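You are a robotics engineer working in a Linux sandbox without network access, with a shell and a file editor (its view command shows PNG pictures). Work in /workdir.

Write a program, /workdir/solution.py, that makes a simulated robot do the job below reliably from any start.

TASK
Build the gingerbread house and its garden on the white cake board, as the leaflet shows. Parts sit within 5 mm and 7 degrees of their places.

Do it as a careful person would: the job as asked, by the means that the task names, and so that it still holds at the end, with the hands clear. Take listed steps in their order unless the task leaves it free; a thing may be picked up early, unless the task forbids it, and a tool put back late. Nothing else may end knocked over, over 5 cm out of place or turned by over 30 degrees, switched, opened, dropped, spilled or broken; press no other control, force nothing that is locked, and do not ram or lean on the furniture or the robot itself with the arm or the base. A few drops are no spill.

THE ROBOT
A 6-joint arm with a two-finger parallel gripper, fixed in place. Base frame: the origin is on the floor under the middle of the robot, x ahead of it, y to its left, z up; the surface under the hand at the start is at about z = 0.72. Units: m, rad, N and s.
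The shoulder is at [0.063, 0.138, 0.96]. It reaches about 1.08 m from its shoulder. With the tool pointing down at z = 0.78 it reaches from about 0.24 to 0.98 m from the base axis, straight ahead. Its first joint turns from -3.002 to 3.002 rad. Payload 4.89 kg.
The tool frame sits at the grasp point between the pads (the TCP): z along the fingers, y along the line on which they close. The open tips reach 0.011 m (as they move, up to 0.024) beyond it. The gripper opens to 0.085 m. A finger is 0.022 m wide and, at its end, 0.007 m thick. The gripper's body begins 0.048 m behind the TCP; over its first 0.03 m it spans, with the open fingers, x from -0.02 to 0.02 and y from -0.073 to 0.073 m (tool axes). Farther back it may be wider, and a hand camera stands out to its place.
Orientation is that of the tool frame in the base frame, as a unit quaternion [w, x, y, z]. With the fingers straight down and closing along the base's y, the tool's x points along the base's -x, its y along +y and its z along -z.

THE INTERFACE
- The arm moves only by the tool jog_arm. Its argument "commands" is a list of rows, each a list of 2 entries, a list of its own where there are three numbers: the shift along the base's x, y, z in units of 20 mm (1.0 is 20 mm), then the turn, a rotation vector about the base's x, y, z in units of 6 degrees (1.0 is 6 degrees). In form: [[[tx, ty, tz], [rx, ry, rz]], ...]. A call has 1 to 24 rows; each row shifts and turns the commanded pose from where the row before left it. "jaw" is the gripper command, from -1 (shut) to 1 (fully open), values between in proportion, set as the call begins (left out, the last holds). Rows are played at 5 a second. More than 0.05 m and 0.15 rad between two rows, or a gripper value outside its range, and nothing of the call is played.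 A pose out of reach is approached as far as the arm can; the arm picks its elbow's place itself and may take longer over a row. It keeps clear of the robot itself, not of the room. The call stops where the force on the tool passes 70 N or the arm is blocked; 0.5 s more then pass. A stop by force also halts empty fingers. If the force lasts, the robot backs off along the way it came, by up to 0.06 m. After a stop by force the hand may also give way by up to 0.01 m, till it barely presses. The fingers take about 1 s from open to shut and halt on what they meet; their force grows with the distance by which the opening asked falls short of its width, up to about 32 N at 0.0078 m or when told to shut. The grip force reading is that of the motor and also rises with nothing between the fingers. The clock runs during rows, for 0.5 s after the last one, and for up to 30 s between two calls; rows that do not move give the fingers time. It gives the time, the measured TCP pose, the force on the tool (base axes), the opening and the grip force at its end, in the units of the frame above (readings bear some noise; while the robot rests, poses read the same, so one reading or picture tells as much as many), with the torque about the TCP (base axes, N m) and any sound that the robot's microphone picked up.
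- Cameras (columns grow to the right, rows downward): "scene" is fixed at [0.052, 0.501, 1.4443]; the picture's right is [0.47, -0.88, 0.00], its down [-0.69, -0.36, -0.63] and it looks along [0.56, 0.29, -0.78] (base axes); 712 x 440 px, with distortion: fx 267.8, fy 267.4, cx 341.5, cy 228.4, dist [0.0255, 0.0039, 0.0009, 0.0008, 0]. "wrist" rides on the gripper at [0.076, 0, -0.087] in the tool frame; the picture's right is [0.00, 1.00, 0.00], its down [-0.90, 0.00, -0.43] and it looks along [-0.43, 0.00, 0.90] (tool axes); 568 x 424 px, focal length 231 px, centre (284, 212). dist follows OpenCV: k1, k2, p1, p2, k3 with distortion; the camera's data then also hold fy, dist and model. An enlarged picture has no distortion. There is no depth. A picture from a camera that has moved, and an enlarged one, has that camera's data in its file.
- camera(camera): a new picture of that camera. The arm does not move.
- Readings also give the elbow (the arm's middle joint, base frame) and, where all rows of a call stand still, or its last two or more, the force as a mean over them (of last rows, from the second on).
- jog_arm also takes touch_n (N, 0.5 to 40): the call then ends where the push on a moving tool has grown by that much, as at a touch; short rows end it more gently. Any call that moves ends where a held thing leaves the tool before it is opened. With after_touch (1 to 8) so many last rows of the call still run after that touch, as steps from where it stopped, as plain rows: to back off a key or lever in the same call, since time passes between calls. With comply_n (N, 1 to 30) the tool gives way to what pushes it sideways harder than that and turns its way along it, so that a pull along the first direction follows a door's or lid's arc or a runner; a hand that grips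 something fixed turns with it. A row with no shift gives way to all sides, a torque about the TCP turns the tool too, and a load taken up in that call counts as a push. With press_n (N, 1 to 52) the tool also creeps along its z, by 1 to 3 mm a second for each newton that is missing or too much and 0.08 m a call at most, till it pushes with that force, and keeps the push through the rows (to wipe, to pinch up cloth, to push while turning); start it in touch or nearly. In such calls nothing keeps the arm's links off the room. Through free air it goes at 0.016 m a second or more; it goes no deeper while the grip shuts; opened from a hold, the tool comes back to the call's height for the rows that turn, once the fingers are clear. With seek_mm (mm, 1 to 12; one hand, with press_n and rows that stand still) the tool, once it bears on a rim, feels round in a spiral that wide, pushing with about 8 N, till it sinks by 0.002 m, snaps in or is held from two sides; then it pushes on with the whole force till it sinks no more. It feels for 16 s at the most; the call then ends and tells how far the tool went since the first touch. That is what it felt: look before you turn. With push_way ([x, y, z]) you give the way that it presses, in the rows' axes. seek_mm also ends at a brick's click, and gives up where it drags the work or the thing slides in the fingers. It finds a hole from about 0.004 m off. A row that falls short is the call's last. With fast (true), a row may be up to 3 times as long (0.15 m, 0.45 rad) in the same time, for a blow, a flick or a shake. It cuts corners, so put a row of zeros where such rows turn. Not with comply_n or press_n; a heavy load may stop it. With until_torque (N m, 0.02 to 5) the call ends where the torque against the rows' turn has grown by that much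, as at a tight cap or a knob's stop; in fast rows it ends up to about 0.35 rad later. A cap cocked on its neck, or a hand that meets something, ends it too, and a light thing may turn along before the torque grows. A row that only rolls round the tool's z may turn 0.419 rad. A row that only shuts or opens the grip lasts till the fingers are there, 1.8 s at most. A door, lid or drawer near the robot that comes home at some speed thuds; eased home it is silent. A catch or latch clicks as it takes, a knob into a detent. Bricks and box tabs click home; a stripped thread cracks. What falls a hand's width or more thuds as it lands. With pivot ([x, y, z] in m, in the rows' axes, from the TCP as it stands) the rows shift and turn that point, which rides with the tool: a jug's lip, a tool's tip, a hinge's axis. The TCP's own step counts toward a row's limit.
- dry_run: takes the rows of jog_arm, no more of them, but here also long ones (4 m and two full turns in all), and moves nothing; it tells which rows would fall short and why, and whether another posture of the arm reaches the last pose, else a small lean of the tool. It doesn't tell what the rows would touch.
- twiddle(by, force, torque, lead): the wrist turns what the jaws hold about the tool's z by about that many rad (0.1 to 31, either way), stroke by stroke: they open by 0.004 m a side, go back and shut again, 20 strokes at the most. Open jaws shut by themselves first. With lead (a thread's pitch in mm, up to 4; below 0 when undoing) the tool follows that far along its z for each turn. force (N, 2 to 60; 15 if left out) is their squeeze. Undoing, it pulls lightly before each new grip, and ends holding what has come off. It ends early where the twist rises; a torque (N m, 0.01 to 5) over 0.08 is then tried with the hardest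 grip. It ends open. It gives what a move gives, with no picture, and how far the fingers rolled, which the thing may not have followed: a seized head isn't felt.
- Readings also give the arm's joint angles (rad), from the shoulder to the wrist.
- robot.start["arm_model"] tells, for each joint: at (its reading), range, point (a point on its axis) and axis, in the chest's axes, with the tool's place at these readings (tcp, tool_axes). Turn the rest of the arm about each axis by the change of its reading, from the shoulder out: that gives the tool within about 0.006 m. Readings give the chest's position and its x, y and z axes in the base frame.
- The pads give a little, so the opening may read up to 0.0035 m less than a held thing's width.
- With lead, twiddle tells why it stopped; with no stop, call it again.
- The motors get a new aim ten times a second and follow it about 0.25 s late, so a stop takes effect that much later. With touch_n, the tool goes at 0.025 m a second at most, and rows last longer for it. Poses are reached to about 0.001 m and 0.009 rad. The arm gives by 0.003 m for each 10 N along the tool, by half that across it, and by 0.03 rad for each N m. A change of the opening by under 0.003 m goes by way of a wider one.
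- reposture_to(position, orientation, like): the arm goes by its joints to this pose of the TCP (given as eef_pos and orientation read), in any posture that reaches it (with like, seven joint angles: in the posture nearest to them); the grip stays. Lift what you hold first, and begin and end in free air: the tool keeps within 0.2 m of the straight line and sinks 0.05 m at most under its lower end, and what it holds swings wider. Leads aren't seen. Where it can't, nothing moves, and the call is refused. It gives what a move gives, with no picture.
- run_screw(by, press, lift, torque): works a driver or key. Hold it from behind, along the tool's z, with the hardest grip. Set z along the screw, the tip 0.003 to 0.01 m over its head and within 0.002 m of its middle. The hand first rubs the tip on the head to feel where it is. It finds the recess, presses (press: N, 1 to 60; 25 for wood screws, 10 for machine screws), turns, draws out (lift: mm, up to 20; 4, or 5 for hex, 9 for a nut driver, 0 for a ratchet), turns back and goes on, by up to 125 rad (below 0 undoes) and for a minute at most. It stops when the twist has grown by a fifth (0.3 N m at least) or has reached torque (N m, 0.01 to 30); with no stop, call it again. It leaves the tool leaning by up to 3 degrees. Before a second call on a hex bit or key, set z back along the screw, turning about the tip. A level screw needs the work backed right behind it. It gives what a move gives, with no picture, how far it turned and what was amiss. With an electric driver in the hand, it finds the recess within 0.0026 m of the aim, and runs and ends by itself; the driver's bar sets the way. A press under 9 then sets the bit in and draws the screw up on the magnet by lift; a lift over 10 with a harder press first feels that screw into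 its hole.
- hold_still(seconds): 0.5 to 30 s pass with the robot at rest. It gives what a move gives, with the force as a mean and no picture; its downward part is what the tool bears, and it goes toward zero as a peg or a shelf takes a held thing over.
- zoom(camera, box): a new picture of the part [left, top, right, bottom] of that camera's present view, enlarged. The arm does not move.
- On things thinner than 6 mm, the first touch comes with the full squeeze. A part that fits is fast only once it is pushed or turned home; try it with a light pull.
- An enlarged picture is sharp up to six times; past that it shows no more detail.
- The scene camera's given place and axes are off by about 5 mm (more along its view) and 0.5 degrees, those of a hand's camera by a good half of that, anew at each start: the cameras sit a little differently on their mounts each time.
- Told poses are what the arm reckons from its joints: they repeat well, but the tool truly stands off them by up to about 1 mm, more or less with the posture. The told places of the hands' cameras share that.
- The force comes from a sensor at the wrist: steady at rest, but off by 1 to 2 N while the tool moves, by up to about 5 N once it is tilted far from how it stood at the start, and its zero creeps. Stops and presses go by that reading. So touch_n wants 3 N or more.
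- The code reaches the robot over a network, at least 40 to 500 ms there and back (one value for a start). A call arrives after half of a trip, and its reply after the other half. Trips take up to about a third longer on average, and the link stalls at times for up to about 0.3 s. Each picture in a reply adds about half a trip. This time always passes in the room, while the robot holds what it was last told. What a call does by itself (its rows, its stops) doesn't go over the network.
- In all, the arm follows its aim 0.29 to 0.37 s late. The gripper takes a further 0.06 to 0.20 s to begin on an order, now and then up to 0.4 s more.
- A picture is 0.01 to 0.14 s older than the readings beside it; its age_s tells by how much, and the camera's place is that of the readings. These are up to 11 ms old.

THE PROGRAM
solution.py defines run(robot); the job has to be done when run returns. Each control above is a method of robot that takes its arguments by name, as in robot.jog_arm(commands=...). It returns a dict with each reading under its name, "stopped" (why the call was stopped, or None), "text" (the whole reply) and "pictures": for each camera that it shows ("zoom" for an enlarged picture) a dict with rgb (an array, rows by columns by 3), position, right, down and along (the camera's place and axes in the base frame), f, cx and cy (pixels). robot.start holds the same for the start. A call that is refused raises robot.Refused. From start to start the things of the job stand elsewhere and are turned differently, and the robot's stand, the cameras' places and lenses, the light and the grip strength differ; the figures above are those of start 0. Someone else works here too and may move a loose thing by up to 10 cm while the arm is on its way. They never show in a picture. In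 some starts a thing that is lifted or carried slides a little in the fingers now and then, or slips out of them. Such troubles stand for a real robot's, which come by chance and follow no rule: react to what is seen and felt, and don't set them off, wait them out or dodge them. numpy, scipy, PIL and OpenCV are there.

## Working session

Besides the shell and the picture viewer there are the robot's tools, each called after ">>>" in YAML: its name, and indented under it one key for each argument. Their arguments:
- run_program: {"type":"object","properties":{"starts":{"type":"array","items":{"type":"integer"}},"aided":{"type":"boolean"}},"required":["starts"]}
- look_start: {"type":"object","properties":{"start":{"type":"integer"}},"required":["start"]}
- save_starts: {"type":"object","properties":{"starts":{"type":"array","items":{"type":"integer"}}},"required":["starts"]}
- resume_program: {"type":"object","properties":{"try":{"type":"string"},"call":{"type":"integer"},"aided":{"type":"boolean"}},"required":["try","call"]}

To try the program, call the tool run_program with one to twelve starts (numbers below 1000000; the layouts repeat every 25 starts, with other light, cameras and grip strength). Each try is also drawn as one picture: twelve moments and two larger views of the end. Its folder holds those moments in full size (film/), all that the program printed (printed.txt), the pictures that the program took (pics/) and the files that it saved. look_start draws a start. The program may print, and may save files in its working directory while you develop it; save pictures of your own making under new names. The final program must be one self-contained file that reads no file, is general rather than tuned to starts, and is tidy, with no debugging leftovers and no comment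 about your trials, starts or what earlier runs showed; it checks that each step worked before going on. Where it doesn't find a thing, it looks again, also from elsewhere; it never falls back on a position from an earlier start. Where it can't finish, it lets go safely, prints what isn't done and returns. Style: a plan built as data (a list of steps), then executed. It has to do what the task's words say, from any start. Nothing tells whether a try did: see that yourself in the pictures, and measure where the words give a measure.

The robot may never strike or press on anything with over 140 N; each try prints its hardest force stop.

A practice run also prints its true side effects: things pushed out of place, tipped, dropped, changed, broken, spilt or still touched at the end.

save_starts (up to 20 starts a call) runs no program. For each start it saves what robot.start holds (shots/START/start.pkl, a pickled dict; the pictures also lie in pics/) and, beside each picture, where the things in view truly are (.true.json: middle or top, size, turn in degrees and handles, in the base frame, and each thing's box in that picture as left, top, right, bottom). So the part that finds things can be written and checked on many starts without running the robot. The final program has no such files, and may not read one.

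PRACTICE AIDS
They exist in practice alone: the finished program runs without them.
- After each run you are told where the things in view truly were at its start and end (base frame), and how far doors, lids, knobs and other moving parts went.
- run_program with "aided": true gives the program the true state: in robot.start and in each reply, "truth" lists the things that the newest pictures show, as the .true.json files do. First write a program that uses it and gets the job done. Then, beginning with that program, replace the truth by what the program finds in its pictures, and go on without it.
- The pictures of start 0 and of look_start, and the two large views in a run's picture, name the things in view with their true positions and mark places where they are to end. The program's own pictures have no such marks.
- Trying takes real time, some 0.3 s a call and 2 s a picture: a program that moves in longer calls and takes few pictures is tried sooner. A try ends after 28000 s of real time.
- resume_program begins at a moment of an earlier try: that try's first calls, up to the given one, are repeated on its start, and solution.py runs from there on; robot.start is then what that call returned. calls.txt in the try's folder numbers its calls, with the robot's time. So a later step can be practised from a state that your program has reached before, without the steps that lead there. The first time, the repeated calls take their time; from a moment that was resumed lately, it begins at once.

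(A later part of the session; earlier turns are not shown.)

```bash
cd /workdir/src; cat a_geometry.py b_parts.py b_plan.py b_robot.py
```

```text
"""Builds the gingerbread house and its garden on the slotted cake board.

The hand camera finds the board and every part by fitting their known shapes to its pictures.
PLAN lists the leaflet's steps; each is planned against a model of the table, carried out and checked.
"""
from collections import Counter
from contextlib import suppress
from dataclasses import dataclass
from functools import lru_cache
from itertools import combinations, product

import cv2
import numpy as np
from scipy.ndimage import gaussian_filter1d, maximum_filter1d
from scipy.optimize import least_squares
from scipy.spatial import ConvexHull, cKDTree
from scipy.spatial.transform import Rotation

MM = 0.001
DEG = np.pi / 180
UP = np.array([0.0, 0.0, 1.0])


class Trouble(Exception):
    """A move or a look did not go as it should."""


# ---------------------------------------------------------------- poses (4 x 4 matrices)

def frame(axes=None, origin=(0, 0, 0)):
    pose = np.eye(4)
    if axes is not None:
        pose[:3, :3] = axes
    pose[:3, 3] = origin
    return pose


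def shift(x, y, z):
    return frame(origin=(x, y, z))


def turn(x, y, z):
    return frame(Rotation.from_rotvec([x, y, z]).as_matrix())


def inverse(pose):
    return frame(pose[:3, :3].T, -pose[:3, :3].T @ pose[:3, 3])


def carry(pose, points):
    return np.asarray(points) @ pose[:3, :3].T + pose[:3, 3]


def moved(pose, by):
    return shift(*by) @ pose


def nudged(pose, step):
    """The pose after a shift and a turn (six numbers) in its own axes."""
    return pose @ shift(*step[:3]) @ turn(*step[3:])


def pivoted(pose, point, rotation):
    """The pose after a turn in its own axes, about a point of its own."""
    return pose @ shift(*point) @ rotation @ inverse(shift(*point))


def offset(start, end):
    """The step that nudges start to end."""
    between = inverse(start) @ end
    return np.r_[between[:3, 3], Rotation.from_matrix(between[:3, :3]).as_rotvec()]


def unit(vectors):
    return vectors / np.maximum(np.linalg.norm(vectors, axis=-1, keepdims=True), 1e-12)


def angle_between(a, b):
    return float(np.arccos(np.clip(unit(a) @ unit(b), -1, 1)))


def heading(vector):
    return float(np.arctan2(vector[1], vector[0]))


def level(angle):
    return np.array([np.cos(angle), np.sin(angle), 0.0])


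def wrapped(angle):
    return (angle + np.pi) % (2 * np.pi) - np.pi


def swing(a, b):
    """The smallest turn that takes direction a to direction b."""
    return turn(*(unit(np.cross(a, b)) * angle_between(a, b)))


def scattered(points, count):
    """So many of the points, as far from each other as may be."""
    chosen, gaps = [], np.linalg.norm(points - points.mean(0), axis=1)
    for _ in range(min(count, len(points))):
        chosen.append(gaps.argmax())
        reach = np.linalg.norm(points - points[chosen[-1]], axis=1)
        gaps = np.minimum(gaps, reach) if len(chosen) > 1 else reach
    return points[chosen]


# ---------------------------------------------------------------- solids

class Solid:
    """A closed surface through a stack of rings, all of one colour."""

    def __init__(self, rings, colour):
        rings = np.asarray(rings, float) * MM
        axis = unit(rings[-1].mean(0) - rings[0].mean(0))
        if np.cross(rings[0], np.roll(rings[0], -1, 0)).sum(0) @ axis < 0:
            rings = rings[:, ::-1]
        count, around = rings.shape[:2]
        index = np.arange(count * around).reshape(count, around)
        after = np.roll(index, -1, 1)
        self.colour, self.points, self.caps = colour, rings.reshape(-1, 3), (index[0], index[-1])
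        self.quads = np.stack([index[:-1], after[:-1], after[1:], index[1:]], -1).reshape(-1, 4)
        corners = self.points[self.quads]
        sides = unit(np.cross(corners[:, 2] - corners[:, 0], corners[:, 3] - corners[:, 1]))
        self.normals = np.vstack([sides, -axis, axis])
        self.middles = np.vstack([corners.mean(1), rings[0].mean(0), rings[-1].mean(0)])
        faces = np.vstack([np.full(around, len(sides)), index[:-1], np.full(around, len(sides) + 1)])
        along_rings = np.stack([index, after, faces[1:], faces[:-1]], -1)
        across_rings = np.stack([index[1:], index[:-1], index[:-1], np.roll(index[:-1], 1, 1)], -1)
        self.edges = np.vstack([along_rings.reshape(-1, 4), across_rings.reshape(-1, 4)])

    def facing(self, eye):
        return np.einsum("ij,ij->i", self.normals, eye - self.middles) > 0

    def rim(self, eye):
        """The ends of the edges that part the seen side from the hidden one, all in one sense."""
        seen = self.facing(eye)
        left, right = seen[self.edges[:, 2]], seen[self.edges[:, 3]]
        ends = np.where(left[:, None], self.edges[:, :2], self.edges[:, 1::-1])[left != right]
        return self.points[ends[:, 0]], self.points[ends[:, 1]]

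    def paint(self, mask, pixels, eye):
        seen = self.facing(eye)
        fixed = np.round(np.clip(pixels - 0.5, -4000, 4000) * 16).astype(np.int32)
        for quad in self.quads[seen[:-2]]:
            cv2.fillConvexPoly(mask, fixed[quad], 1, shift=4)
        for cap, shown in zip(self.caps, seen[-2:]):
            if shown:
                cv2.fillPoly(mask, [fixed[cap]], 1, shift=4)

    def cloud(self, gap):
        """Points all over the surface, about gap apart."""
        def ticks(length):
            return np.linspace(0, 1, int(length / gap) + 2)

        points = []
        for a, b, c, d in self.points[self.quads]:
            s, t = ticks(np.linalg.norm(b - a))[:, None, None], ticks(np.linalg.norm(d - a))[None, :, None]
            points.append(((a + s * (b - a)) * (1 - t) + (d + s * (c - d)) * t).reshape(-1, 3))
        flat = np.argsort(abs(self.normals[-1]))[:2]
        for cap in self.caps:
            ring = self.points[cap]
            low, high = ring.min(0), ring.max(0)
            grid = np.stack(np.meshgrid(*[np.arange(a, b + 1e-9, gap) for a, b in zip(low, high)]), -1).reshape(-1, 3)
            contour = (ring[:, flat] / MM).astype(np.float32)
            points.append(grid[[cv2.pointPolygonTest(contour, tuple(p[flat] / MM), False) >= 0 for p in grid]])
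        points = np.vstack(points)
        return points[np.unique(np.round(points / (0.6 * gap)), axis=0, return_index=True)[1]]


def inset(outline, by):
    """A polygon drawn in by so much on every side."""
    along = unit(np.roll(outline, -1, 0) - outline)
    inward = along[:, ::-1] * [-1, 1] * np.sign(cv2.contourArea(outline.astype(np.float32), True))
    before = np.roll(inward, 1, 0)
    return outline + by * (inward + before) / np.maximum(1 + (inward * before).sum(1), 0.6)[:, None]


def slab(outline, low, high, colour, bevel=0.0):
    """An outline in x and y, from z = low to high (mm)."""
    outline = np.asarray(outline, float)
    layers = [(bevel, low), (0, low + bevel), (0, high - bevel), (bevel, high)] if bevel else [(0, low), (0, high)]
    return Solid([np.c_[inset(outline, by), np.full(len(outline), z)] for by, z in layers], colour)


def upright(half_outline, thickness, colour, bevel=0.5):
    """A symmetric outline in x and z, given by its right half from the bottom up, so thick in y (mm)."""
    outline = list(half_outline) + [(-x, z) for x, z in reversed(half_outline) if x]
    flat = slab(outline, -thickness / 2, thickness / 2, colour, bevel)
    return Solid(flat.points.reshape(-1, len(outline), 3)[..., [0, 2, 1]] / MM, colour)


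def circle(radius, at=(0, 0), corners=24):
    angles = np.arange(corners) * 2 * np.pi / corners
    return np.c_[np.cos(angles), np.sin(angles)] * radius + at


def rectangle(length, width, at=(0, 0), corner=0.0):
    signs = np.array([(1, 1), (-1, 1), (-1, -1), (1, -1)])
    middles = signs * (length / 2 - corner, width / 2 - corner) + at
    if not corner:
        return middles
    arcs = np.tile(circle(corner, corners=16), (2, 1))
    return np.vstack([middle + arcs[4 * k:4 * k + 5] for k, middle in enumerate(middles)])


def lathe(profile, colour, at=(0, 0)):
    """A round solid from (radius, z) pairs (mm)."""
    return Solid([np.c_[circle(radius, at), np.full(24, z)] for radius, z in profile], colour)


# ---------------------------------------------------------------- the kit (mm)

BOARD_THICK, TRAY_THICK, RAIL_HIGH = 18 * MM, 9 * MM, 9 * MM
SLOT_DEEP, SLOT_WIDE, HOLE_DEEP, WELL_DEEP = 14, 6.65, 13, 5
PITCH = 40 * DEG
RIDGE = 105 - SLOT_DEEP

SLOTS = ([rectangle(100.7, SLOT_WIDE, (0, y)) for y in (-8, 78)]
         + [rectangle(SLOT_WIDE, 70.7, (x, 35)) for x in (-47, 47)]
         + [rectangle(26.7, SLOT_WIDE, (x, -30)) for x in (-106, 106)]
         + [rectangle(60.7, SLOT_WIDE, (x, -92)) for x in (-85, 85)])
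HOLES = [circle(2.96, (x, 75), 12) for x in (-112, 112)]
WELLS = [circle(9.77, (x, y), 16) for x in (-22, 22) for y in (-50, -88)]
BOARD_EDGE = rectangle(280.25, 220.25, corner=18)
TRAY_EDGE = rectangle(260, 280, corner=16)
RACK_GROOVES, MAT_GROOVES = [(236, 0, y) for y in (-110, -45, 30, 105)], [(144, -46, 105)]     # length, x, y


def rails(grooves):
    return [slab(rectangle(length, 6, (x, y + side)), 0, RAIL_HIGH / MM, None)
            for length, x, y in grooves for side in (-6.75, 6.75)]


def down_the_middle(grooves, gap):
    """Points along grooves, in metres."""
    return np.array([(x + along, y, 0) for length, x, y in grooves for along in np.arange(15 - length / 2, length / 2 - 14, gap)]) * MM


@dataclass(eq=False)
class Shape:
    """A kind of thing. Its origin is the middle of its underside; boards have theirs on top."""
    name: str
    solids: list
    flat: bool = False      # a biscuit that stands in a slot
    round: bool = False     # the same all round its z

    def __post_init__(self):
        self.colour = self.solids[0].colour
        self.corners = np.vstack([solid.points for solid in self.solids])
        self.high = self.corners[:, 2].max()
        self.half_base = self.corners[self.corners[:, 2] < self.corners[:, 2].min() + MM, 0].max()
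        self.middle = (self.corners.min(0) + self.corners.max(0)) / 2
        self.body = (self.solids[0].points.min(0) + self.solids[0].points.max(0)) / 2
        self.radius = np.linalg.norm(self.corners - self.middle, axis=1).max()
        self.clouds = [solid.cloud(3 * MM if np.ptp(solid.points, axis=0).max() < 0.25 else 0.03) for solid in self.solids]
        self.cloud = np.vstack(self.clouds)
        self.sketch, self.flesh = scattered(self.cloud, 120), scattered(self.clouds[0], 60)


def biscuit(name, colour, half_outline):
    return Shape(name, [upright(half_outline, 6, colour)], flat=True)


def gumdrop(colour):
    profile = [(7.8, 0), (8.9, 1.3), (8.9, 12.5), (7.7, 15.9), (5.8, 18.7), (0.5, 20)]
    return Shape(colour + " gumdrop", [lathe(profile, colour)], round=True)


GABLE = biscuit("gable", "brown", [(48.5, 0), (50, 1.5), (50, 38.2), (57.9, 44.8), (69.2, 58.3), (63.7, 63.1),
                                    (57.5, 56.7), (0, 105)])
WALL = biscuit("wall", "brown", [(33.5, 0), (35, 1.5), (35, 14), (39, 14), (39, 60)])
FENCE = biscuit("fence", "brown", [(28.5, 0), (30, 1.5), (30, 37.1), (22.5, 44), (15, 37.1), (7.5, 44), (0, 37.1)])
FOOT = biscuit("tree foot", "green", [(11.5, 0), (13, 1.5), (13, 20.5), (24.7, 20.5), (12.7, 38.5), (19.7, 38.5),
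                                      (9.7, 55.5), (13.5, 55.5), (8, 67), (4.9, 67), (3.4, 65.5), (3.4, 43.2)])
TIP = biscuit("tree tip", "green", [(0, 29.3), (3.4, 29.3), (3.4, 1.5), (4.9, 0), (13, 0), (13, 6.2), (25, 6.2),
                                    (12.7, 24.5), (19.7, 24.5), (9.8, 41.5), (14.7, 41.5), (5.8, 59.5), (8.7, 59.5),
                                    (0, 75)])
ROOF = Shape("roof", [slab(rectangle(74, 120), 0, 6, "brown", 0.6),
                      lathe([(9, 6), (9, 17), (7.5, 19)], "red")])
CHIMNEY = Shape("chimney", [upright([(0, 12.8), (16.9, 0), (16.9, 39)], 22.3, "brown", 0.3),
                            slab(rectangle(33.9, 22.4), 39, 43.2, "white", 0.6)])
BALL, BALL_AT = 11, 61
LOLLIPOP = Shape("lollipop", [lathe([(BALL * np.sin(a), BALL_AT - BALL * np.cos(a))
                                     for a in np.linspace(0.2, 3.1, 13)], "pink"),
                              lathe([(2, 0), (2.5, 0.5), (2.5, 49.4)], "white")], round=True)
GUMDROPS = {colour: gumdrop(colour) for colour in ("red", "yellow", "orange", "purple")}
KIT = {GABLE: 2, WALL: 2, ROOF: 2, CHIMNEY: 1, LOLLIPOP: 2, FOOT: 2, TIP: 2, FENCE: 2, **dict.fromkeys(GUMDROPS.values(), 1)}

BOARD = Shape("cake board", [slab(BOARD_EDGE, -BOARD_THICK / MM, 0, "white")])
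RACK = Shape("cream board", [slab(TRAY_EDGE, -TRAY_THICK / MM, 0, "white")] + rails(RACK_GROOVES))
MAT = Shape("pink board", [slab(TRAY_EDGE, -TRAY_THICK / MM, 0, "mat")] + rails(MAT_GROOVES)
            + [lathe([(8.5, 0), (8.5, 16)], None, (x, 105)) for x in (58, 111)])
GROOVES = {RACK: RACK_GROOVES, MAT: MAT_GROOVES}
LEAFLET = Shape("leaflet", [upright([(210, 0), (210, 297)], 4, "white", 0)])
LEAFLET_LEAN = 26 * DEG

# The ways in which each part can rest: how it is tipped from upright, and the angle after which a turn repeats it.
ON_FACE, ON_SIDE, ON_HEAD = turn(np.pi / 2, 0, 0), turn(0, np.pi / 2, 0), turn(np.pi, 0, 0)
RESTS = {shape: [(np.eye(4), np.pi), (ON_FACE, 2 * np.pi)] for shape in (GABLE, WALL, FOOT, TIP, FENCE)}
RESTS[ROOF] = [(np.eye(4), np.pi)]
RESTS[CHIMNEY] = [(np.eye(4), np.pi), (ON_FACE, 2 * np.pi), (ON_SIDE, 2 * np.pi), (ON_HEAD, np.pi)]
RESTS[LOLLIPOP] = [(turn(0, np.arccos((BALL - 2.5) / BALL_AT), 0), 2 * np.pi)]
RESTS.update({shape: [(np.eye(4), 0), (ON_SIDE, 2 * np.pi)] for shape in GUMDROPS.values()})


def resting(shape, tipped):
    """The pose of a shape that lies so on z = 0, with the middle of its coloured body over the origin."""
    middle = carry(tipped, shape.body)
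    return shift(-middle[0], -middle[1], -carry(tipped, shape.corners)[:, 2].min()) @ tipped


def squared(shape, pose):
    """The same pose; but a round thing that lies is spun to have its y level, a biscuit to have it upward."""
    if pose[2, 2] > 0.9 or not (shape.round or shape.flat):
        return pose
    return pose @ turn(0, 0, heading(pose[2, :2]) if shape.round else np.pi * (pose[2, 1] < 0))


def spins(shape):
    """The turns that leave a shape as it was."""
    return [turn(0, 0, angle) for angle in np.arange(0, 360, 15 if shape.round else 180) * DEG]


# ---------------------------------------------------------------- the plan

@dataclass(eq=False)
class Step:
    name: str
    shape: Shape
    place: np.ndarray       # the part's pose on the cake board, or on the part that it slides over
    socket: float = 0.0     # how far it sinks into a slot, hole or well
    needs: tuple = ()       # the steps whose parts it rests on
    over: str = None        # the step whose part it slides over


def seat(name, shape, x, y, socket, yaw=0):
    return Step(name, shape, shift(x * MM, y * MM, -socket * MM) @ turn(0, 0, yaw * DEG), socket * MM)


def roof(name, side):
    place = shift(0, 35 * MM, RIDGE * MM) @ turn(0, side * PITCH, 0) @ shift(side * 37.5 * MM, 0, 0)
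    return Step(name, ROOF, place, needs=("back gable", "front gable"))


def tree_tip(name, foot):
    return Step(name, TIP, shift(0, 0, SLOT_DEEP * MM) @ turn(0, 0, np.pi / 2), 23 * MM, (foot,), foot)


PLAN = [
    seat("back gable", GABLE, 0, 78, SLOT_DEEP),
    seat("front gable", GABLE, 0, -8, SLOT_DEEP),
    seat("left wall", WALL, -47, 35, SLOT_DEEP, 90),
    seat("right wall", WALL, 47, 35, SLOT_DEEP, 90),
    roof("left roof", -1),
    roof("right roof", 1),
    Step("chimney", CHIMNEY, shift(0, 35 * MM, 86.5 * MM), needs=("left roof", "right roof")),
    seat("left lollipop", LOLLIPOP, -112, 75, HOLE_DEEP),
    seat("right lollipop", LOLLIPOP, 112, 75, HOLE_DEEP),
    seat("left tree foot", FOOT, -106, -30, SLOT_DEEP),
    seat("right tree foot", FOOT, 106, -30, SLOT_DEEP),
    tree_tip("left tree tip", "left tree foot"),
    tree_tip("right tree tip", "right tree foot"),
    seat("red gumdrop", GUMDROPS["red"], -22, -50, WELL_DEEP),
    seat("yellow gumdrop", GUMDROPS["yellow"], 22, -50, WELL_DEEP),
    seat("orange gumdrop", GUMDROPS["orange"], -22, -88, WELL_DEEP),
    seat("purple gumdrop", GUMDROPS["purple"], 22, -88, WELL_DEEP),
    seat("left fence", FENCE, -85, -92, SLOT_DEEP),
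    seat("right fence", FENCE, 85, -92, SLOT_DEEP),
]


def nearest_spin(shape, goal, pose):
    """The goal, spun to the likeness of it that is nearest to a pose."""
    if shape.round:
        return frame(swing(pose[:3, 2], goal[:3, 2])[:3, :3] @ pose[:3, :3], goal[:3, 3])
    return min((goal @ spin for spin in spins(shape)), key=lambda spun: np.linalg.norm(offset(spun, pose)[3:]))


def error_of(shape, pose, goal):
    """How far a part's middle is from where it would be at the goal, and by what angle it is turned."""
    goal = nearest_spin(shape, goal, pose)
    distance = np.linalg.norm(carry(pose, shape.middle) - carry(goal, shape.middle))
    return distance, np.linalg.norm(offset(goal, pose)[3:])


def sits_right(shape, pose, goal):
    """Biscuits have to be home, as other parts rest on them; a lollipop leans in its hole."""
    distance, angle = error_of(shape, pose, goal)
    most_mm, most_degrees = (2.7, 3.2) if shape.flat else (6, 8) if shape is LOLLIPOP else (3.8, 6)
    return distance < most_mm * MM and angle < most_degrees * DEG


# ---------------------------------------------------------------- the robot's shape

CAMERA = frame(Rotation.from_matrix(np.array([[0, -0.9026, -0.4305], [1, 0, 0], [0, -0.4305, 0.9026]])).as_matrix(),
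               (0.0765, 0, -0.0866))
WIDE_FOCAL, WIDE_SIZE = 231.1, np.array([568, 424])
POINT_DOWN = frame(np.diag([-1.0, 1.0, -1.0]))
FULL_OPENING = 85 * MM


def tip_reach(opening):
    """How far the fingertips stand beyond the TCP; they swing forward as they shut."""
    return np.sqrt((57.5 * MM) ** 2 - (opening / 2 - 5.5 * MM) ** 2) - 33 * MM


@lru_cache(maxsize=64)
def gripper_balls(opening):
    """Balls (x, y, z, radius in the tool's frame) that fill out the fingers, their links and the palm."""
    half, tip = opening / 2 / MM, tip_reach(opening) / MM
    lever = 0.8 * (1 - opening / FULL_OPENING)
    pivot, knuckle = (half + 7.7, tip - 44.5), (half + 25.7, tip - 51)
    crank = (30.6 + 31.7 * np.cos(lever - 0.12), -83.5 + 31.7 * np.sin(lever - 0.12))
    links = [((half + 3.75, tip - 3.75), (half + 3.75, tip - 34), 11, 3.75),
             ((half + 10.5, tip - 15), (half + 11, tip - 42), 8, 3.75),
             (pivot, knuckle, 15, 6), (pivot, (13.2, -77.5), 19.5, 6.5), (knuckle, crank, 15, 6),
             (crank, (30.6, -83.5), 15, 7), ((28, -78), (0, -78), 30, 12)]
    balls = []
    for start, end, wide, radius in links:
        for y, z in np.linspace(start, end, int(np.linalg.norm(np.subtract(end, start)) / radius / 1.2) + 2):
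            for x in np.linspace(radius - wide, wide - radius, int((wide - radius) / radius / 0.65) + 2):
                balls += [(x, y, z, radius), (x, -y, z, radius)]
    return np.array(balls) * MM


@lru_cache(maxsize=64)
def hand_balls(opening):
    """The gripper's balls, with the fingertips' corners, the camera and the wrist."""
    corners = [(x * 11 * MM, y * (opening / 2 + out), tip_reach(opening), 0)
               for x in (-1, 1) for y in (-1, 1) for out in (0, 7 * MM)]
    body = [(83, 0, -100, 33), (52, 0, -112, 24), (0, 0, -102, 43), (0, 0, -130, 43), (0, 0, -165, 48),
            (0, 0, -205, 50), (0, 0, -245, 55), (0, 0, -275, 50)]
    return np.vstack([gripper_balls(opening), corners, np.array(body) * MM])


AXIS, SHOULDER_HIGH = np.array([0.06, 0.0, 0.0]), 0.96
UPPER_ARM, FOREARM, SIDEWAYS, WRIST, HAND = 0.425, 0.392, 0.134, 0.1, 0.2421
JOINT_RANGE = np.array([(-2.9, 2.9), (-1.6, 1.9), (0.25, 2.6), (-1.05, 4.6), (0.5, 2.64), (-2.93, 2.93)])


def skeleton(joints):
    """The tool's pose at six joint angles, and the chain of joints from the shoulder to the hand."""
    base, shoulder, elbow, pitch, yaw, roll = joints
    ahead, side = level(base), level(base + np.pi / 2)
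    chain = [AXIS + SHOULDER_HIGH * UP]
    for length, lean in ((UPPER_ARM, shoulder), (FOREARM, shoulder + elbow)):
        chain.append(chain[-1] + length * (np.sin(lean) * ahead + np.cos(lean) * UP))
    droop = shoulder + elbow - pitch
    link = np.cos(droop) * ahead - np.sin(droop) * UP
    chain += [chain[-1] + SIDEWAYS * side, chain[-1] + SIDEWAYS * side + WRIST * link]
    z = np.cos(yaw) * side + np.sin(yaw) * np.cross(side, link)
    x = -np.cos(roll) * link - np.sin(roll) * np.cross(z, link)
    return frame(np.column_stack([x, np.cross(z, x), z]), chain[-1] + HAND * z), np.array(chain)


def joints_for(tool):
    """The six joint angles that reach a pose with the elbow up, or None."""
    x, z = tool[:3, 0], tool[:3, 2]
    hub = tool[:3, 3] - HAND * z - AXIS - SHOULDER_HIGH * UP
    out = np.hypot(*hub[:2])
    if out < 2 * SIDEWAYS:
        return None
    base = heading(hub) - np.arcsin(SIDEWAYS / out)
    ahead, side = level(base), level(base + np.pi / 2)
    link = unit(np.cross(z, side))
    far, high = (hub - WRIST * link) @ ahead, hub[2] - WRIST * link[2]
    elbow = np.arccos(np.clip((far ** 2 + high ** 2 - UPPER_ARM ** 2 - FOREARM ** 2) / (2 * UPPER_ARM * FOREARM), -1, 1))
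    shoulder = np.arctan2(far, high) - np.arctan2(FOREARM * np.sin(elbow), UPPER_ARM + FOREARM * np.cos(elbow))
    joints = np.array([base, shoulder, elbow, shoulder + elbow - np.arctan2(-link[2], link @ ahead),
                       np.arccos(np.clip(z @ side, -1, 1)), np.arctan2(np.cross(x, link) @ z, -link @ x)])
    return joints if ((joints > JOINT_RANGE[:, 0]) & (joints < JOINT_RANGE[:, 1])).all() else None
```

```bash
cd /workdir/src; cat c_vision.py d_arm.py
```

```text
# ---------------------------------------------------------------- pictures

# Where each material lies in the plane of log(red / green), log(blue / green), with the cake board at 0, 0.
TINTS = {
    "brown": [(0.27, -0.21), (0.62, -0.21), (1.15, -0.6), (1.0, -1.1), (0.66, -0.93)],
    "green": [(-0.1, -0.22), (-0.5, -0.1), (-1.4, -0.6), (-0.8, -1.4), (0.0, -0.8)],
    "red": [(0.72, 0.04), (2.6, 0.35), (2.6, -0.9), (1.2, -0.5), (0.72, -0.22)],
    "pink": [(0.56, 0.07), (1.6, 0.22), (1.6, 0.9), (0.5, 0.33)],
    "purple": [(0.05, 0.3), (0.38, 0.26), (0.64, 0.34), (0.8, 0.55), (1.3, 1.0), (0.5, 1.7)],
    "orange": [(0.43, -0.62), (0.64, -0.56), (1.3, -1.1), (1.3, -2.6), (0.55, -2.6)],
    "yellow": [(0.0, -0.7), (0.3, -0.75), (0.44, -0.95), (0.54, -2.6), (0.0, -2.6)],
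    "mat": [(0.12, 0.14), (0.12, -0.05), (0.35, -0.19), (0.55, -0.15), (0.52, 0.2)],
}
GLOSSY = ("red", "pink", "purple", "orange", "yellow")
TINT_STEP, TINT_CELLS = 0.01, 600
COVERED, ALIKE = 1, 2       # bits of a mask: something is in front; something of the same colour is behind


def tint_table(polygon):
    """How far inside the polygon each tint lies; below 0 outside."""
    inside = np.zeros((TINT_CELLS, TINT_CELLS), np.uint8)
    cv2.fillPoly(inside, [np.round(np.array(polygon) / TINT_STEP + TINT_CELLS / 2).astype(np.int32)], 1)
    depth = cv2.distanceTransform(inside, cv2.DIST_L2, 3) - cv2.distanceTransform(1 - inside, cv2.DIST_L2, 3)
    return depth * TINT_STEP


TINT_TABLES = {name: tint_table(polygon) for name, polygon in TINTS.items()}
GLARE_TABLES = {name: tint_table(cv2.convexHull(np.float32(TINTS[name] + [(0.1, 0.1), (-0.1, 0.1), (-0.1, -0.1)]))[:, 0])
                for name in GLOSSY}


def tint_of(rgb):
    logs = np.log(np.maximum(rgb, 0) + 3)
    return logs[..., [0, 2]] - logs[..., 1:2]


def softly(values, width):
    return 0.5 + 0.5 * np.tanh(values / width)


class Lens:
    """What has been learnt about the hand camera: its told mount on the tool, its true seat on that, its white."""

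    def __init__(self):
        self.mount, self.seat, self.sightings = CAMERA, np.eye(4), 0
        self.white = np.array([-0.1, 0.1])

    def note_mount(self, mount):
        self.sightings += 1
        self.mount = nudged(self.mount, offset(self.mount, mount) / self.sightings)

    def kinship(self, rgb, colour, tables=TINT_TABLES):
        """How far inside a material's range of tints each colour lies."""
        cells = np.clip((tint_of(rgb) - self.white) / TINT_STEP + TINT_CELLS / 2 + 0.5, 0, TINT_CELLS - 1).astype(int)
        return tables[colour][cells[..., 1], cells[..., 0]]

    def glare(self, rgb, colour):
        """How surely each colour is that of a sweet, more or less washed out by the light that it mirrors."""
        return softly(self.kinship(rgb, colour, GLARE_TABLES) + 0.05, 0.04)


class View:
    """One picture of the hand camera."""

    def __init__(self, picture, lens, opening):
        self.lens, self.f, self.centre = lens, picture["f"], np.array([picture["cx"], picture["cy"]])
        axes = np.column_stack([picture[name] for name in ("right", "down", "along")])
        self.told = frame(Rotation.from_matrix(axes).as_matrix(), picture["position"])
        self.rgb = picture["rgb"].astype(np.float32)
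        self.size = np.array(self.rgb.shape[1::-1])
        self.hand = self.hand_mask(opening)

    @property
    def pose(self):
        return self.told @ self.lens.seat

    @property
    def tool(self):
        return self.told @ inverse(self.lens.mount)

    def pixels(self, seen):
        return self.centre + self.f * seen[..., :2] / np.maximum(seen[..., 2:], 5 * MM)

    def project(self, points):
        return self.pixels(carry(inverse(self.pose), points))

    def scale(self, point):
        """Pixels to the metre at that point."""
        return self.f / max(carry(inverse(self.pose), point)[2], 0.02)

    def rays(self, pixels):
        return np.concatenate([(pixels - self.centre) / self.f, np.ones(np.shape(pixels)[:-1] + (1,))], -1) @ self.pose[:3, :3].T

    def on_plane(self, pixels, z):
        rays, eye = self.rays(pixels), self.pose[:3, 3]
        return eye + rays * (z - eye[2]) / np.minimum(rays[..., 2:], -0.02)

    def blank(self):
        return np.zeros(self.rgb.shape[:2], np.uint8)

    def hand_mask(self, opening):
        mask = self.blank()
        balls = gripper_balls(opening)
        seen = carry(inverse(self.lens.mount @ self.lens.seat), balls[:, :3])
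        angles = np.arange(8) * np.pi / 4
        for middle, radius in zip(seen, balls[:, 3] * 1.15 + 0.7 * MM):
            if middle[2] > radius + 10 * MM:
                side = unit(np.cross(middle, [0, 1, 0]))
                ring = np.outer(np.cos(angles), side) + np.outer(np.sin(angles), unit(np.cross(middle, side)))
                cv2.fillConvexPoly(mask, np.clip(self.pixels(middle + radius * ring), -4000, 4000).astype(np.int32), 1)
        return mask

    def read(self, image, pixels, outside=0):
        """The image's values at a grid of pixel places."""
        places = (pixels - 0.5).astype(np.float32)
        return cv2.remap(image, places[..., 0], places[..., 1], cv2.INTER_LINEAR, borderValue=outside)

    def at(self, mask, pixels, outside=1):
        inside = ((pixels >= 0) & (pixels < self.size)).all(-1)
        cells = np.clip(pixels, 0, self.size - 1).astype(int)
        return np.where(inside, mask[cells[..., 1], cells[..., 0]], outside)

    def holds(self, point):
        return carry(inverse(self.pose), point)[2] > 0.03 and self.at(self.blank(), self.project(point)) == 0

    def shows(self, colour, scale):
        """How surely each pixel has that colour, bridging lines of icing. Pale, white and dark are matters of degree."""
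        smooth = cv2.GaussianBlur(self.rgb, (0, 0), max(0.7, 0.4 * MM * scale))
        if colour == "pale":
            return np.clip(1 + (tint_of(smooth)[..., 1] - self.lens.white[1]) / 0.8, 0, 1).astype(np.float32)
        if colour == "white":
            light = np.log(smooth[..., 1] + smooth[..., 2] + 10)
            return 0.5 + 0.6 * (light - np.median(light[self.hand == 0]))
        bridge = np.ones((2 * int((7 if colour == "dark" else 2.5) * MM * scale) + 3,) * 2, np.uint8)
        if colour == "dark":
            light = np.log(smooth.mean(2) + 5)
            return np.clip(cv2.morphologyEx(light, cv2.MORPH_BLACKHAT, bridge) / 0.5, 0, 1)
        likeness = softly(self.lens.kinship(smooth, colour), 0.055).astype(np.float32)
        if colour == "brown":
            likeness *= np.clip((tint_of(smooth)[..., 0] - self.lens.white[0]) / 0.55, 0, 1.1) ** 1.5
        return cv2.morphologyEx(likeness, cv2.MORPH_CLOSE, bridge) if colour in ("brown", "green") else likeness

    def silhouette(self, solids, pose, mask=None):
        mask = self.blank() if mask is None else mask
        local = inverse(self.pose) @ pose
        for solid in solids:
            seen = carry(local, solid.points)
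            if seen[:, 2].min() > 10 * MM:
                solid.paint(mask, self.pixels(seen), inverse(local)[:3, 3])
        return mask


# ---------------------------------------------------------------- fitting shapes to pictures

@dataclass
class Marks:
    """Points of a shape's outline, and where a picture has that outline."""
    view: View
    points: np.ndarray
    normals: np.ndarray
    found: np.ndarray
    weights: np.ndarray

    def errors(self, pose):
        return ((self.view.project(carry(pose, self.points)) - self.found) * self.normals).sum(1)


def spread(view, pose, starts, ends, gap=5.0):
    """Points along edges, a few pixels apart, with their pixels and the edges' normals in the picture."""
    run = view.project(carry(pose, ends)) - view.project(carry(pose, starts))
    length = np.minimum(np.linalg.norm(run, axis=1), 2000)
    counts = np.where(length > 0.7, np.maximum(length // gap, 1), 0).astype(int)
    edge = np.repeat(np.arange(len(counts)), counts)
    share = (np.arange(len(edge)) - (np.cumsum(counts) - counts)[edge] + 0.5) / counts[edge]
    points = starts[edge] + share[:, None] * (ends - starts)[edge]
    return points, view.project(carry(pose, points)), unit(run[edge][:, ::-1] * [-1, 1])


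def find_edges(view, points, pixels, normals, reach, judge):
    """Along each normal, the sharpest step that judge(inside, outside) takes for the one sought."""
    if not len(points):
        return Marks(view, points, normals, pixels, np.zeros(0))
    side = 5
    steps = 0.5 * np.arange(-int(2 * reach) - 2 * side, int(2 * reach) + 2 * side + 1)
    places = pixels[:, None] + normals[:, None] * steps[None, :, None]
    across = normals[:, None, ::-1] * [-1, 1]
    profile = sum(view.read(view.rgb, places + k * across) for k in (-1.0, 0.0, 1.0)) / 3
    smooth = gaussian_filter1d(profile, 1.6, axis=1)
    trust = judge(smooth[:, :-2 * side], smooth[:, 2 * side:])
    slope = np.linalg.norm(gaussian_filter1d(profile, 1.6, axis=1, order=1), axis=2)[:, side:-side]
    steps = steps[side:-side]
    peaks = (slope >= np.roll(slope, 1, 1)) & (slope > np.roll(slope, -1, 1)) & (abs(steps) <= reach)
    contrast = slope / (smooth[:, side:-side].mean(2) + 10)
    score = peaks * trust * np.sqrt(contrast) * (1 - 0.5 * (steps / (reach + side)) ** 2)
    row, best = np.arange(len(points)), np.clip(score.argmax(1), 1, len(steps) - 2)
    before, top, after = slope[row, best - 1], slope[row, best], slope[row, best + 1]
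    place = steps[best] + 0.25 * np.clip((before - after) / np.minimum(before - 2 * top + after, -1e-6), -1, 1)
    weights = (score[row, best] > 0) * trust[row, best] * np.clip(contrast[row, best] / 0.015, 0, 1)
    return Marks(view, points, normals, pixels + normals * place[:, None], weights * (weights > 0.15))


def colour_judge(lens, colour):
    """A measure of whether an edge has that colour inside and another outside."""
    def judge(inside, outside):
        if colour == "white":
            greyer = np.linalg.norm(tint_of(outside) - lens.white, axis=-1) - np.linalg.norm(tint_of(inside) - lens.white, axis=-1)
            return np.maximum(np.clip(greyer / 0.12, 0, 1), darker_inside(outside, inside))
        within, without = lens.kinship(inside, colour), lens.kinship(outside, colour)
        apart = (np.minimum(within, 0.07) - without) / 0.1
        if colour == "brown":
            apart = np.maximum(apart, (tint_of(inside) - tint_of(outside))[..., 0] / 0.15 - 0.3)
        trust = np.clip(apart, 0, 1) * softly(within + 0.08, 0.04)
        if colour in GLOSSY:
            trust = np.maximum(trust, 0.45 * any_step(inside, outside) * softly(-without, 0.04) * lens.glare(inside, colour))
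        return trust
    return judge


def darker_inside(inside, outside):
    return np.clip((np.log((outside.mean(-1) + 5) / (inside.mean(-1) + 5)) - 0.03) / 0.1, 0, 1)


def any_step(inside, outside):
    tinted = np.clip(np.linalg.norm(tint_of(inside) - tint_of(outside), axis=-1) / 0.15 - 0.2, 0, 1)
    return np.maximum(tinted, np.maximum(darker_inside(inside, outside), darker_inside(outside, inside)))


def nearer(trimming, body, eye):
    """Whether an eye is on the trimming's side of the body."""
    return (eye - trimming.points.mean(0))[2] * (trimming.points.mean(0) - body.points.mean(0))[2] > 0


def unhidden(view, hidden, pixels, normals):
    margin = ((pixels > 4) & (pixels < view.size - 4)).all(1)
    return margin & ~np.any([view.at(hidden, pixels + k * normals) for k in (-3, 0, 3)], 0)


def outline_marks(view, solids, pose, reach, hidden, floor=-np.inf):
    """Marks on the outlines of solids (a body and its trimmings), but for what is hidden or lower than floor."""
    eye, marks = carry(inverse(pose), view.pose[:3, 3]), []
    whole, trimmings = view.silhouette(solids, pose), view.silhouette(solids[1:], pose)
    for solid in (solid for solid in solids if solid.colour):
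        points, pixels, normals = spread(view, pose, *solid.rim(eye))
        keep, judge = carry(pose, points)[:, 2] > floor, colour_judge(view.lens, solid.colour)
        free = view.at(whole, pixels + 2 * normals) == 0
        if solid is solids[0]:
            keep &= unhidden(view, hidden, pixels, normals) & free & (view.at(trimmings, pixels - 2 * normals) == 0)
        else:
            keep &= unhidden(view, hidden & COVERED, pixels, normals) & (free | nearer(solid, solids[0], eye))
            judge = any_step if solid.colour == "white" else judge
        marks.append(find_edges(view, points[keep], pixels[keep], normals[keep], reach, judge))
    return marks


def rim_marks(view, pose, reach, hidden, rims, judge):
    rims = [np.c_[rim, np.zeros(len(rim))] * MM for rim in rims]
    points, pixels, normals = spread(view, pose, np.vstack(rims), np.vstack([np.roll(rim, -1, 0) for rim in rims]))
    keep = unhidden(view, hidden, pixels, normals)
    return find_edges(view, points[keep], pixels[keep], normals[keep], reach, judge)


def board_marks(view, pose, reach, hidden, edge=False):
    """Marks on the rims of the cake board's slots, holes and wells; if asked, lighter ones on its edge too."""
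    marks = [rim_marks(view, pose, reach, hidden, SLOTS + HOLES + WELLS, darker_inside)]
    if edge:
        marks.append(rim_marks(view, pose, reach, hidden, [BOARD_EDGE], lambda *sides: 0.4 * darker_inside(*sides[::-1])))
    return marks


@dataclass
class Fit:
    pose: np.ndarray
    sought: int         # outline points that should show
    count: int          # those found in place
    fill: float = 0.0   # how much of the body shows in the right colour

    @property
    def share(self):
        return self.count / max(self.sought, 1)

    @property
    def merit(self):
        return self.share * self.fill * self.count / (self.count + 4)

    def good(self, share=0.5, count=15):
        return self.share >= share and self.count >= count


def fit(pose, views, marker, slack, reaches, about):
    """Moves a pose till the marks of marker(view, pose, reach in pixels) lie on its outline.

    slack says how far it is likely to be off, in shifts and turns in the axes of about; reaches (m) narrow the search.
    """
    start, step, weight = pose, np.zeros(6), 1 / np.asarray(slack, float) ** 2
    axes, marks = about[:3, :3], []
    scales = {view: view.scale(about[:3, 3]) for view in views}
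    for reach in reaches:
        marks = [m for view in views for m in marker(view, pose, float(np.clip(reach * scales[view], 2, 45)))]
        for _ in range(4):
            normal, pull = np.diag(weight), -weight * step
            for m in marks:
                camera, world = m.view.pose, carry(pose, m.points)
                seen = carry(inverse(camera), world)
                slope = np.c_[m.normals, -(m.normals * seen[:, :2]).sum(1) / seen[:, 2]] * m.view.f / seen[:, 2:]
                slope = slope @ camera[:3, :3].T
                rows = np.c_[slope @ axes, np.cross(world - carry(about, step[:3]), slope) @ axes]
                errors, width = m.errors(pose), max(0.7, reach * scales[m.view] / 3)
                trust = m.weights / (1 + (errors / width) ** 2) ** 2 / (4 + width ** 2)
                normal = normal + rows.T @ (rows * trust[:, None])
                pull = pull - rows.T @ (errors * trust)
            step = step + np.linalg.solve(normal, pull)
            pose = nudged(about, step) @ inverse(about) @ start
    close = [(m.weights > 0) & (abs(m.errors(pose)) < max(1.2, 0.45 * MM * scales[m.view])) for m in marks]
    close = np.concatenate(close + [np.zeros(0, bool)])
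    return Fit(pose, len(close), int(close.sum()))


def slack_of(shifts, turns):
    """Six slacks from millimetres and degrees."""
    return np.r_[np.broadcast_to(shifts, 3) * MM, np.broadcast_to(turns, 3) * DEG]


def fit_shape(shape, pose, views, slack, reaches, hidden=None, floor=-np.inf, about=None):
    def marker(view, trial, reach):
        return outline_marks(view, shape.solids, trial, reach, hidden[view] if hidden else view.hand, floor)
    about = frame(origin=carry(pose, shape.middle)) if about is None else about
    return fit(pose, views, marker, slack, np.array(reaches) * MM, about)


def fit_board(pose, views, slack, reaches, hidden=None, edge=False):
    def marker(view, trial, reach):
        return board_marks(view, trial, reach, hidden[view] if hidden else view.hand, edge)
    return fit(pose, views, marker, slack, np.array(reaches) * MM, pose)


# ---------------------------------------------------------------- moving

def step_between(start, end):
    """The shift and the turn from one pose to another, in the base's axes."""
    return np.r_[end[:3, 3] - start[:3, 3], Rotation.from_matrix(end[:3, :3] @ start[:3, :3].T).as_rotvec()]


def stepped(pose, step):
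    return frame(turn(*step[3:])[:3, :3] @ pose[:3, :3], pose[:3, 3] + step[:3])


def line(start, end, stride=0.04, twist=0.12):
    """Poses on the straight way, the start left out."""
    step = step_between(start, end)
    count = int(max(np.linalg.norm(step[:3]) / stride, np.linalg.norm(step[3:]) / twist) * 0.999) + 1
    return [stepped(start, step * k / count) for k in range(1, count + 1)]


def sweep(start, end, stride=0.04, twist=0.12):
    """Poses on the way that turns all joints evenly, the start left out."""
    first, last = joints_for(start), joints_for(end)
    if first is None or last is None:
        return line(start, end, stride, twist)
    count = len(line(start, end, stride, twist))
    while True:
        poses = [skeleton(joints)[0] for joints in np.linspace(first, last, count + 1)]
        steps = np.array([step_between(a, b) for a, b in zip(poses, poses[1:])])
        over = max(np.linalg.norm(steps[:, :3], axis=1).max() / stride, np.linalg.norm(steps[:, 3:], axis=1).max() / twist)
        if over <= 1:
            return poses[1:]
        count = int(count * over) + 1


class Arm:
    """The robot, with the pose that it was last told to take (aim) and its last readings."""

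    def __init__(self, robot):
        self.robot, self.lens = robot, Lens()
        self.note(robot.start)
        self.aim = self.pose

    def note(self, reply):
        w, x, y, z = reply["orientation"]
        self.pose = frame(Rotation.from_quat([x, y, z, w]).as_matrix(), reply["eef_pos"])
        self.opening, self.squeeze, self.reply = reply["opening"], reply["finger_force"], reply
        self.force, self.stopped = np.array(reply.get("mean force", reply["contact_force"])), reply["stopped"]
        self.crash = "crash" in reply["text"]

    def follow(self, poses, **options):
        """Goes through the poses; returns why it stopped short, or None."""
        for first in range(0, len(poses), 24):
            way = [self.aim] + poses[first:first + 24]
            steps = [step_between(a, b) for a, b in zip(way, way[1:])]
            rows = [[(step[:3] / 0.02).tolist(), (step[3:] / (6 * DEG)).tolist()] for step in steps]
            self.note(self.robot.jog_arm(commands=rows, **options))
            if self.stopped:
                self.aim = self.nearest_on(way) if "row's line" in self.stopped else self.pose
                return self.stopped
            self.aim = way[-1]
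        return None

    def nearest_on(self, way):
        poses = [pose for a, b in zip(way, way[1:]) for pose in [a] + line(a, b, 0.1 * MM)]
        return min(poses, key=lambda pose: np.linalg.norm(pose[:3, 3] - self.pose[:3, 3]))

    def go(self, pose, stride=0.04, twist=0.12, **options):
        return self.follow(line(self.aim, pose, stride, twist), **options)

    def trim(self):
        """At rest in free air: takes up a part of what lies between the aim and the measured pose; all, if it is much."""
        gap = step_between(self.aim, self.pose)
        self.aim = stepped(self.aim, gap * (1 if np.linalg.norm(gap / slack_of(3, 1.5)) > 1 else 0.3))

    def grip(self, opening):
        self.follow([self.aim], jaw=jaw_for(opening))

    def ready(self, opening):
        """Opens the empty fingers from fully shut: only then do they go on to an asked opening without scatter."""
        self.grip(0)
        self.grip(opening)

    def picture(self, points=None, margin=1.15):
        """A picture, enlarged so that it just holds those points."""
        if points is None:
            picture = self.robot.camera(camera="wrist")["pictures"]["wrist"]
        else:
            seen = carry(inverse(self.pose @ self.lens.mount @ self.lens.seat), points)
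            pixels = np.clip(WIDE_SIZE / 2 + WIDE_FOCAL * seen[:, :2] / np.maximum(seen[:, 2:], 0.01), 0, WIDE_SIZE)
            half = WIDE_SIZE / 2 * np.clip((np.ptp(pixels, axis=0) / WIDE_SIZE).max() * margin, 1 / 6, 0.999)
            middle = np.clip((pixels.min(0) + pixels.max(0)) / 2, half + 0.01, WIDE_SIZE - half - 0.01)
            picture = self.robot.zoom(camera="wrist", box=np.r_[middle - half, middle + half].tolist())["pictures"]["zoom"]
        view = View(picture, self.lens, self.opening)
        self.lens.note_mount(inverse(self.pose) @ view.told)
        self.pose = view.tool
        return view


def jaw_for(opening):
    return float(np.clip(2 * opening / FULL_OPENING - 1, -1, 1))


def looking(target, distance, bearing, dip):
    """The tool's pose at which the camera looks at a point, along that bearing and so far below the horizon."""
    along = np.cos(dip) * level(bearing) - np.sin(dip) * UP
    right = level(bearing + np.pi / 2)
    return frame(np.column_stack([right, np.cross(along, right), along]), target - distance * along) @ inverse(CAMERA)
```

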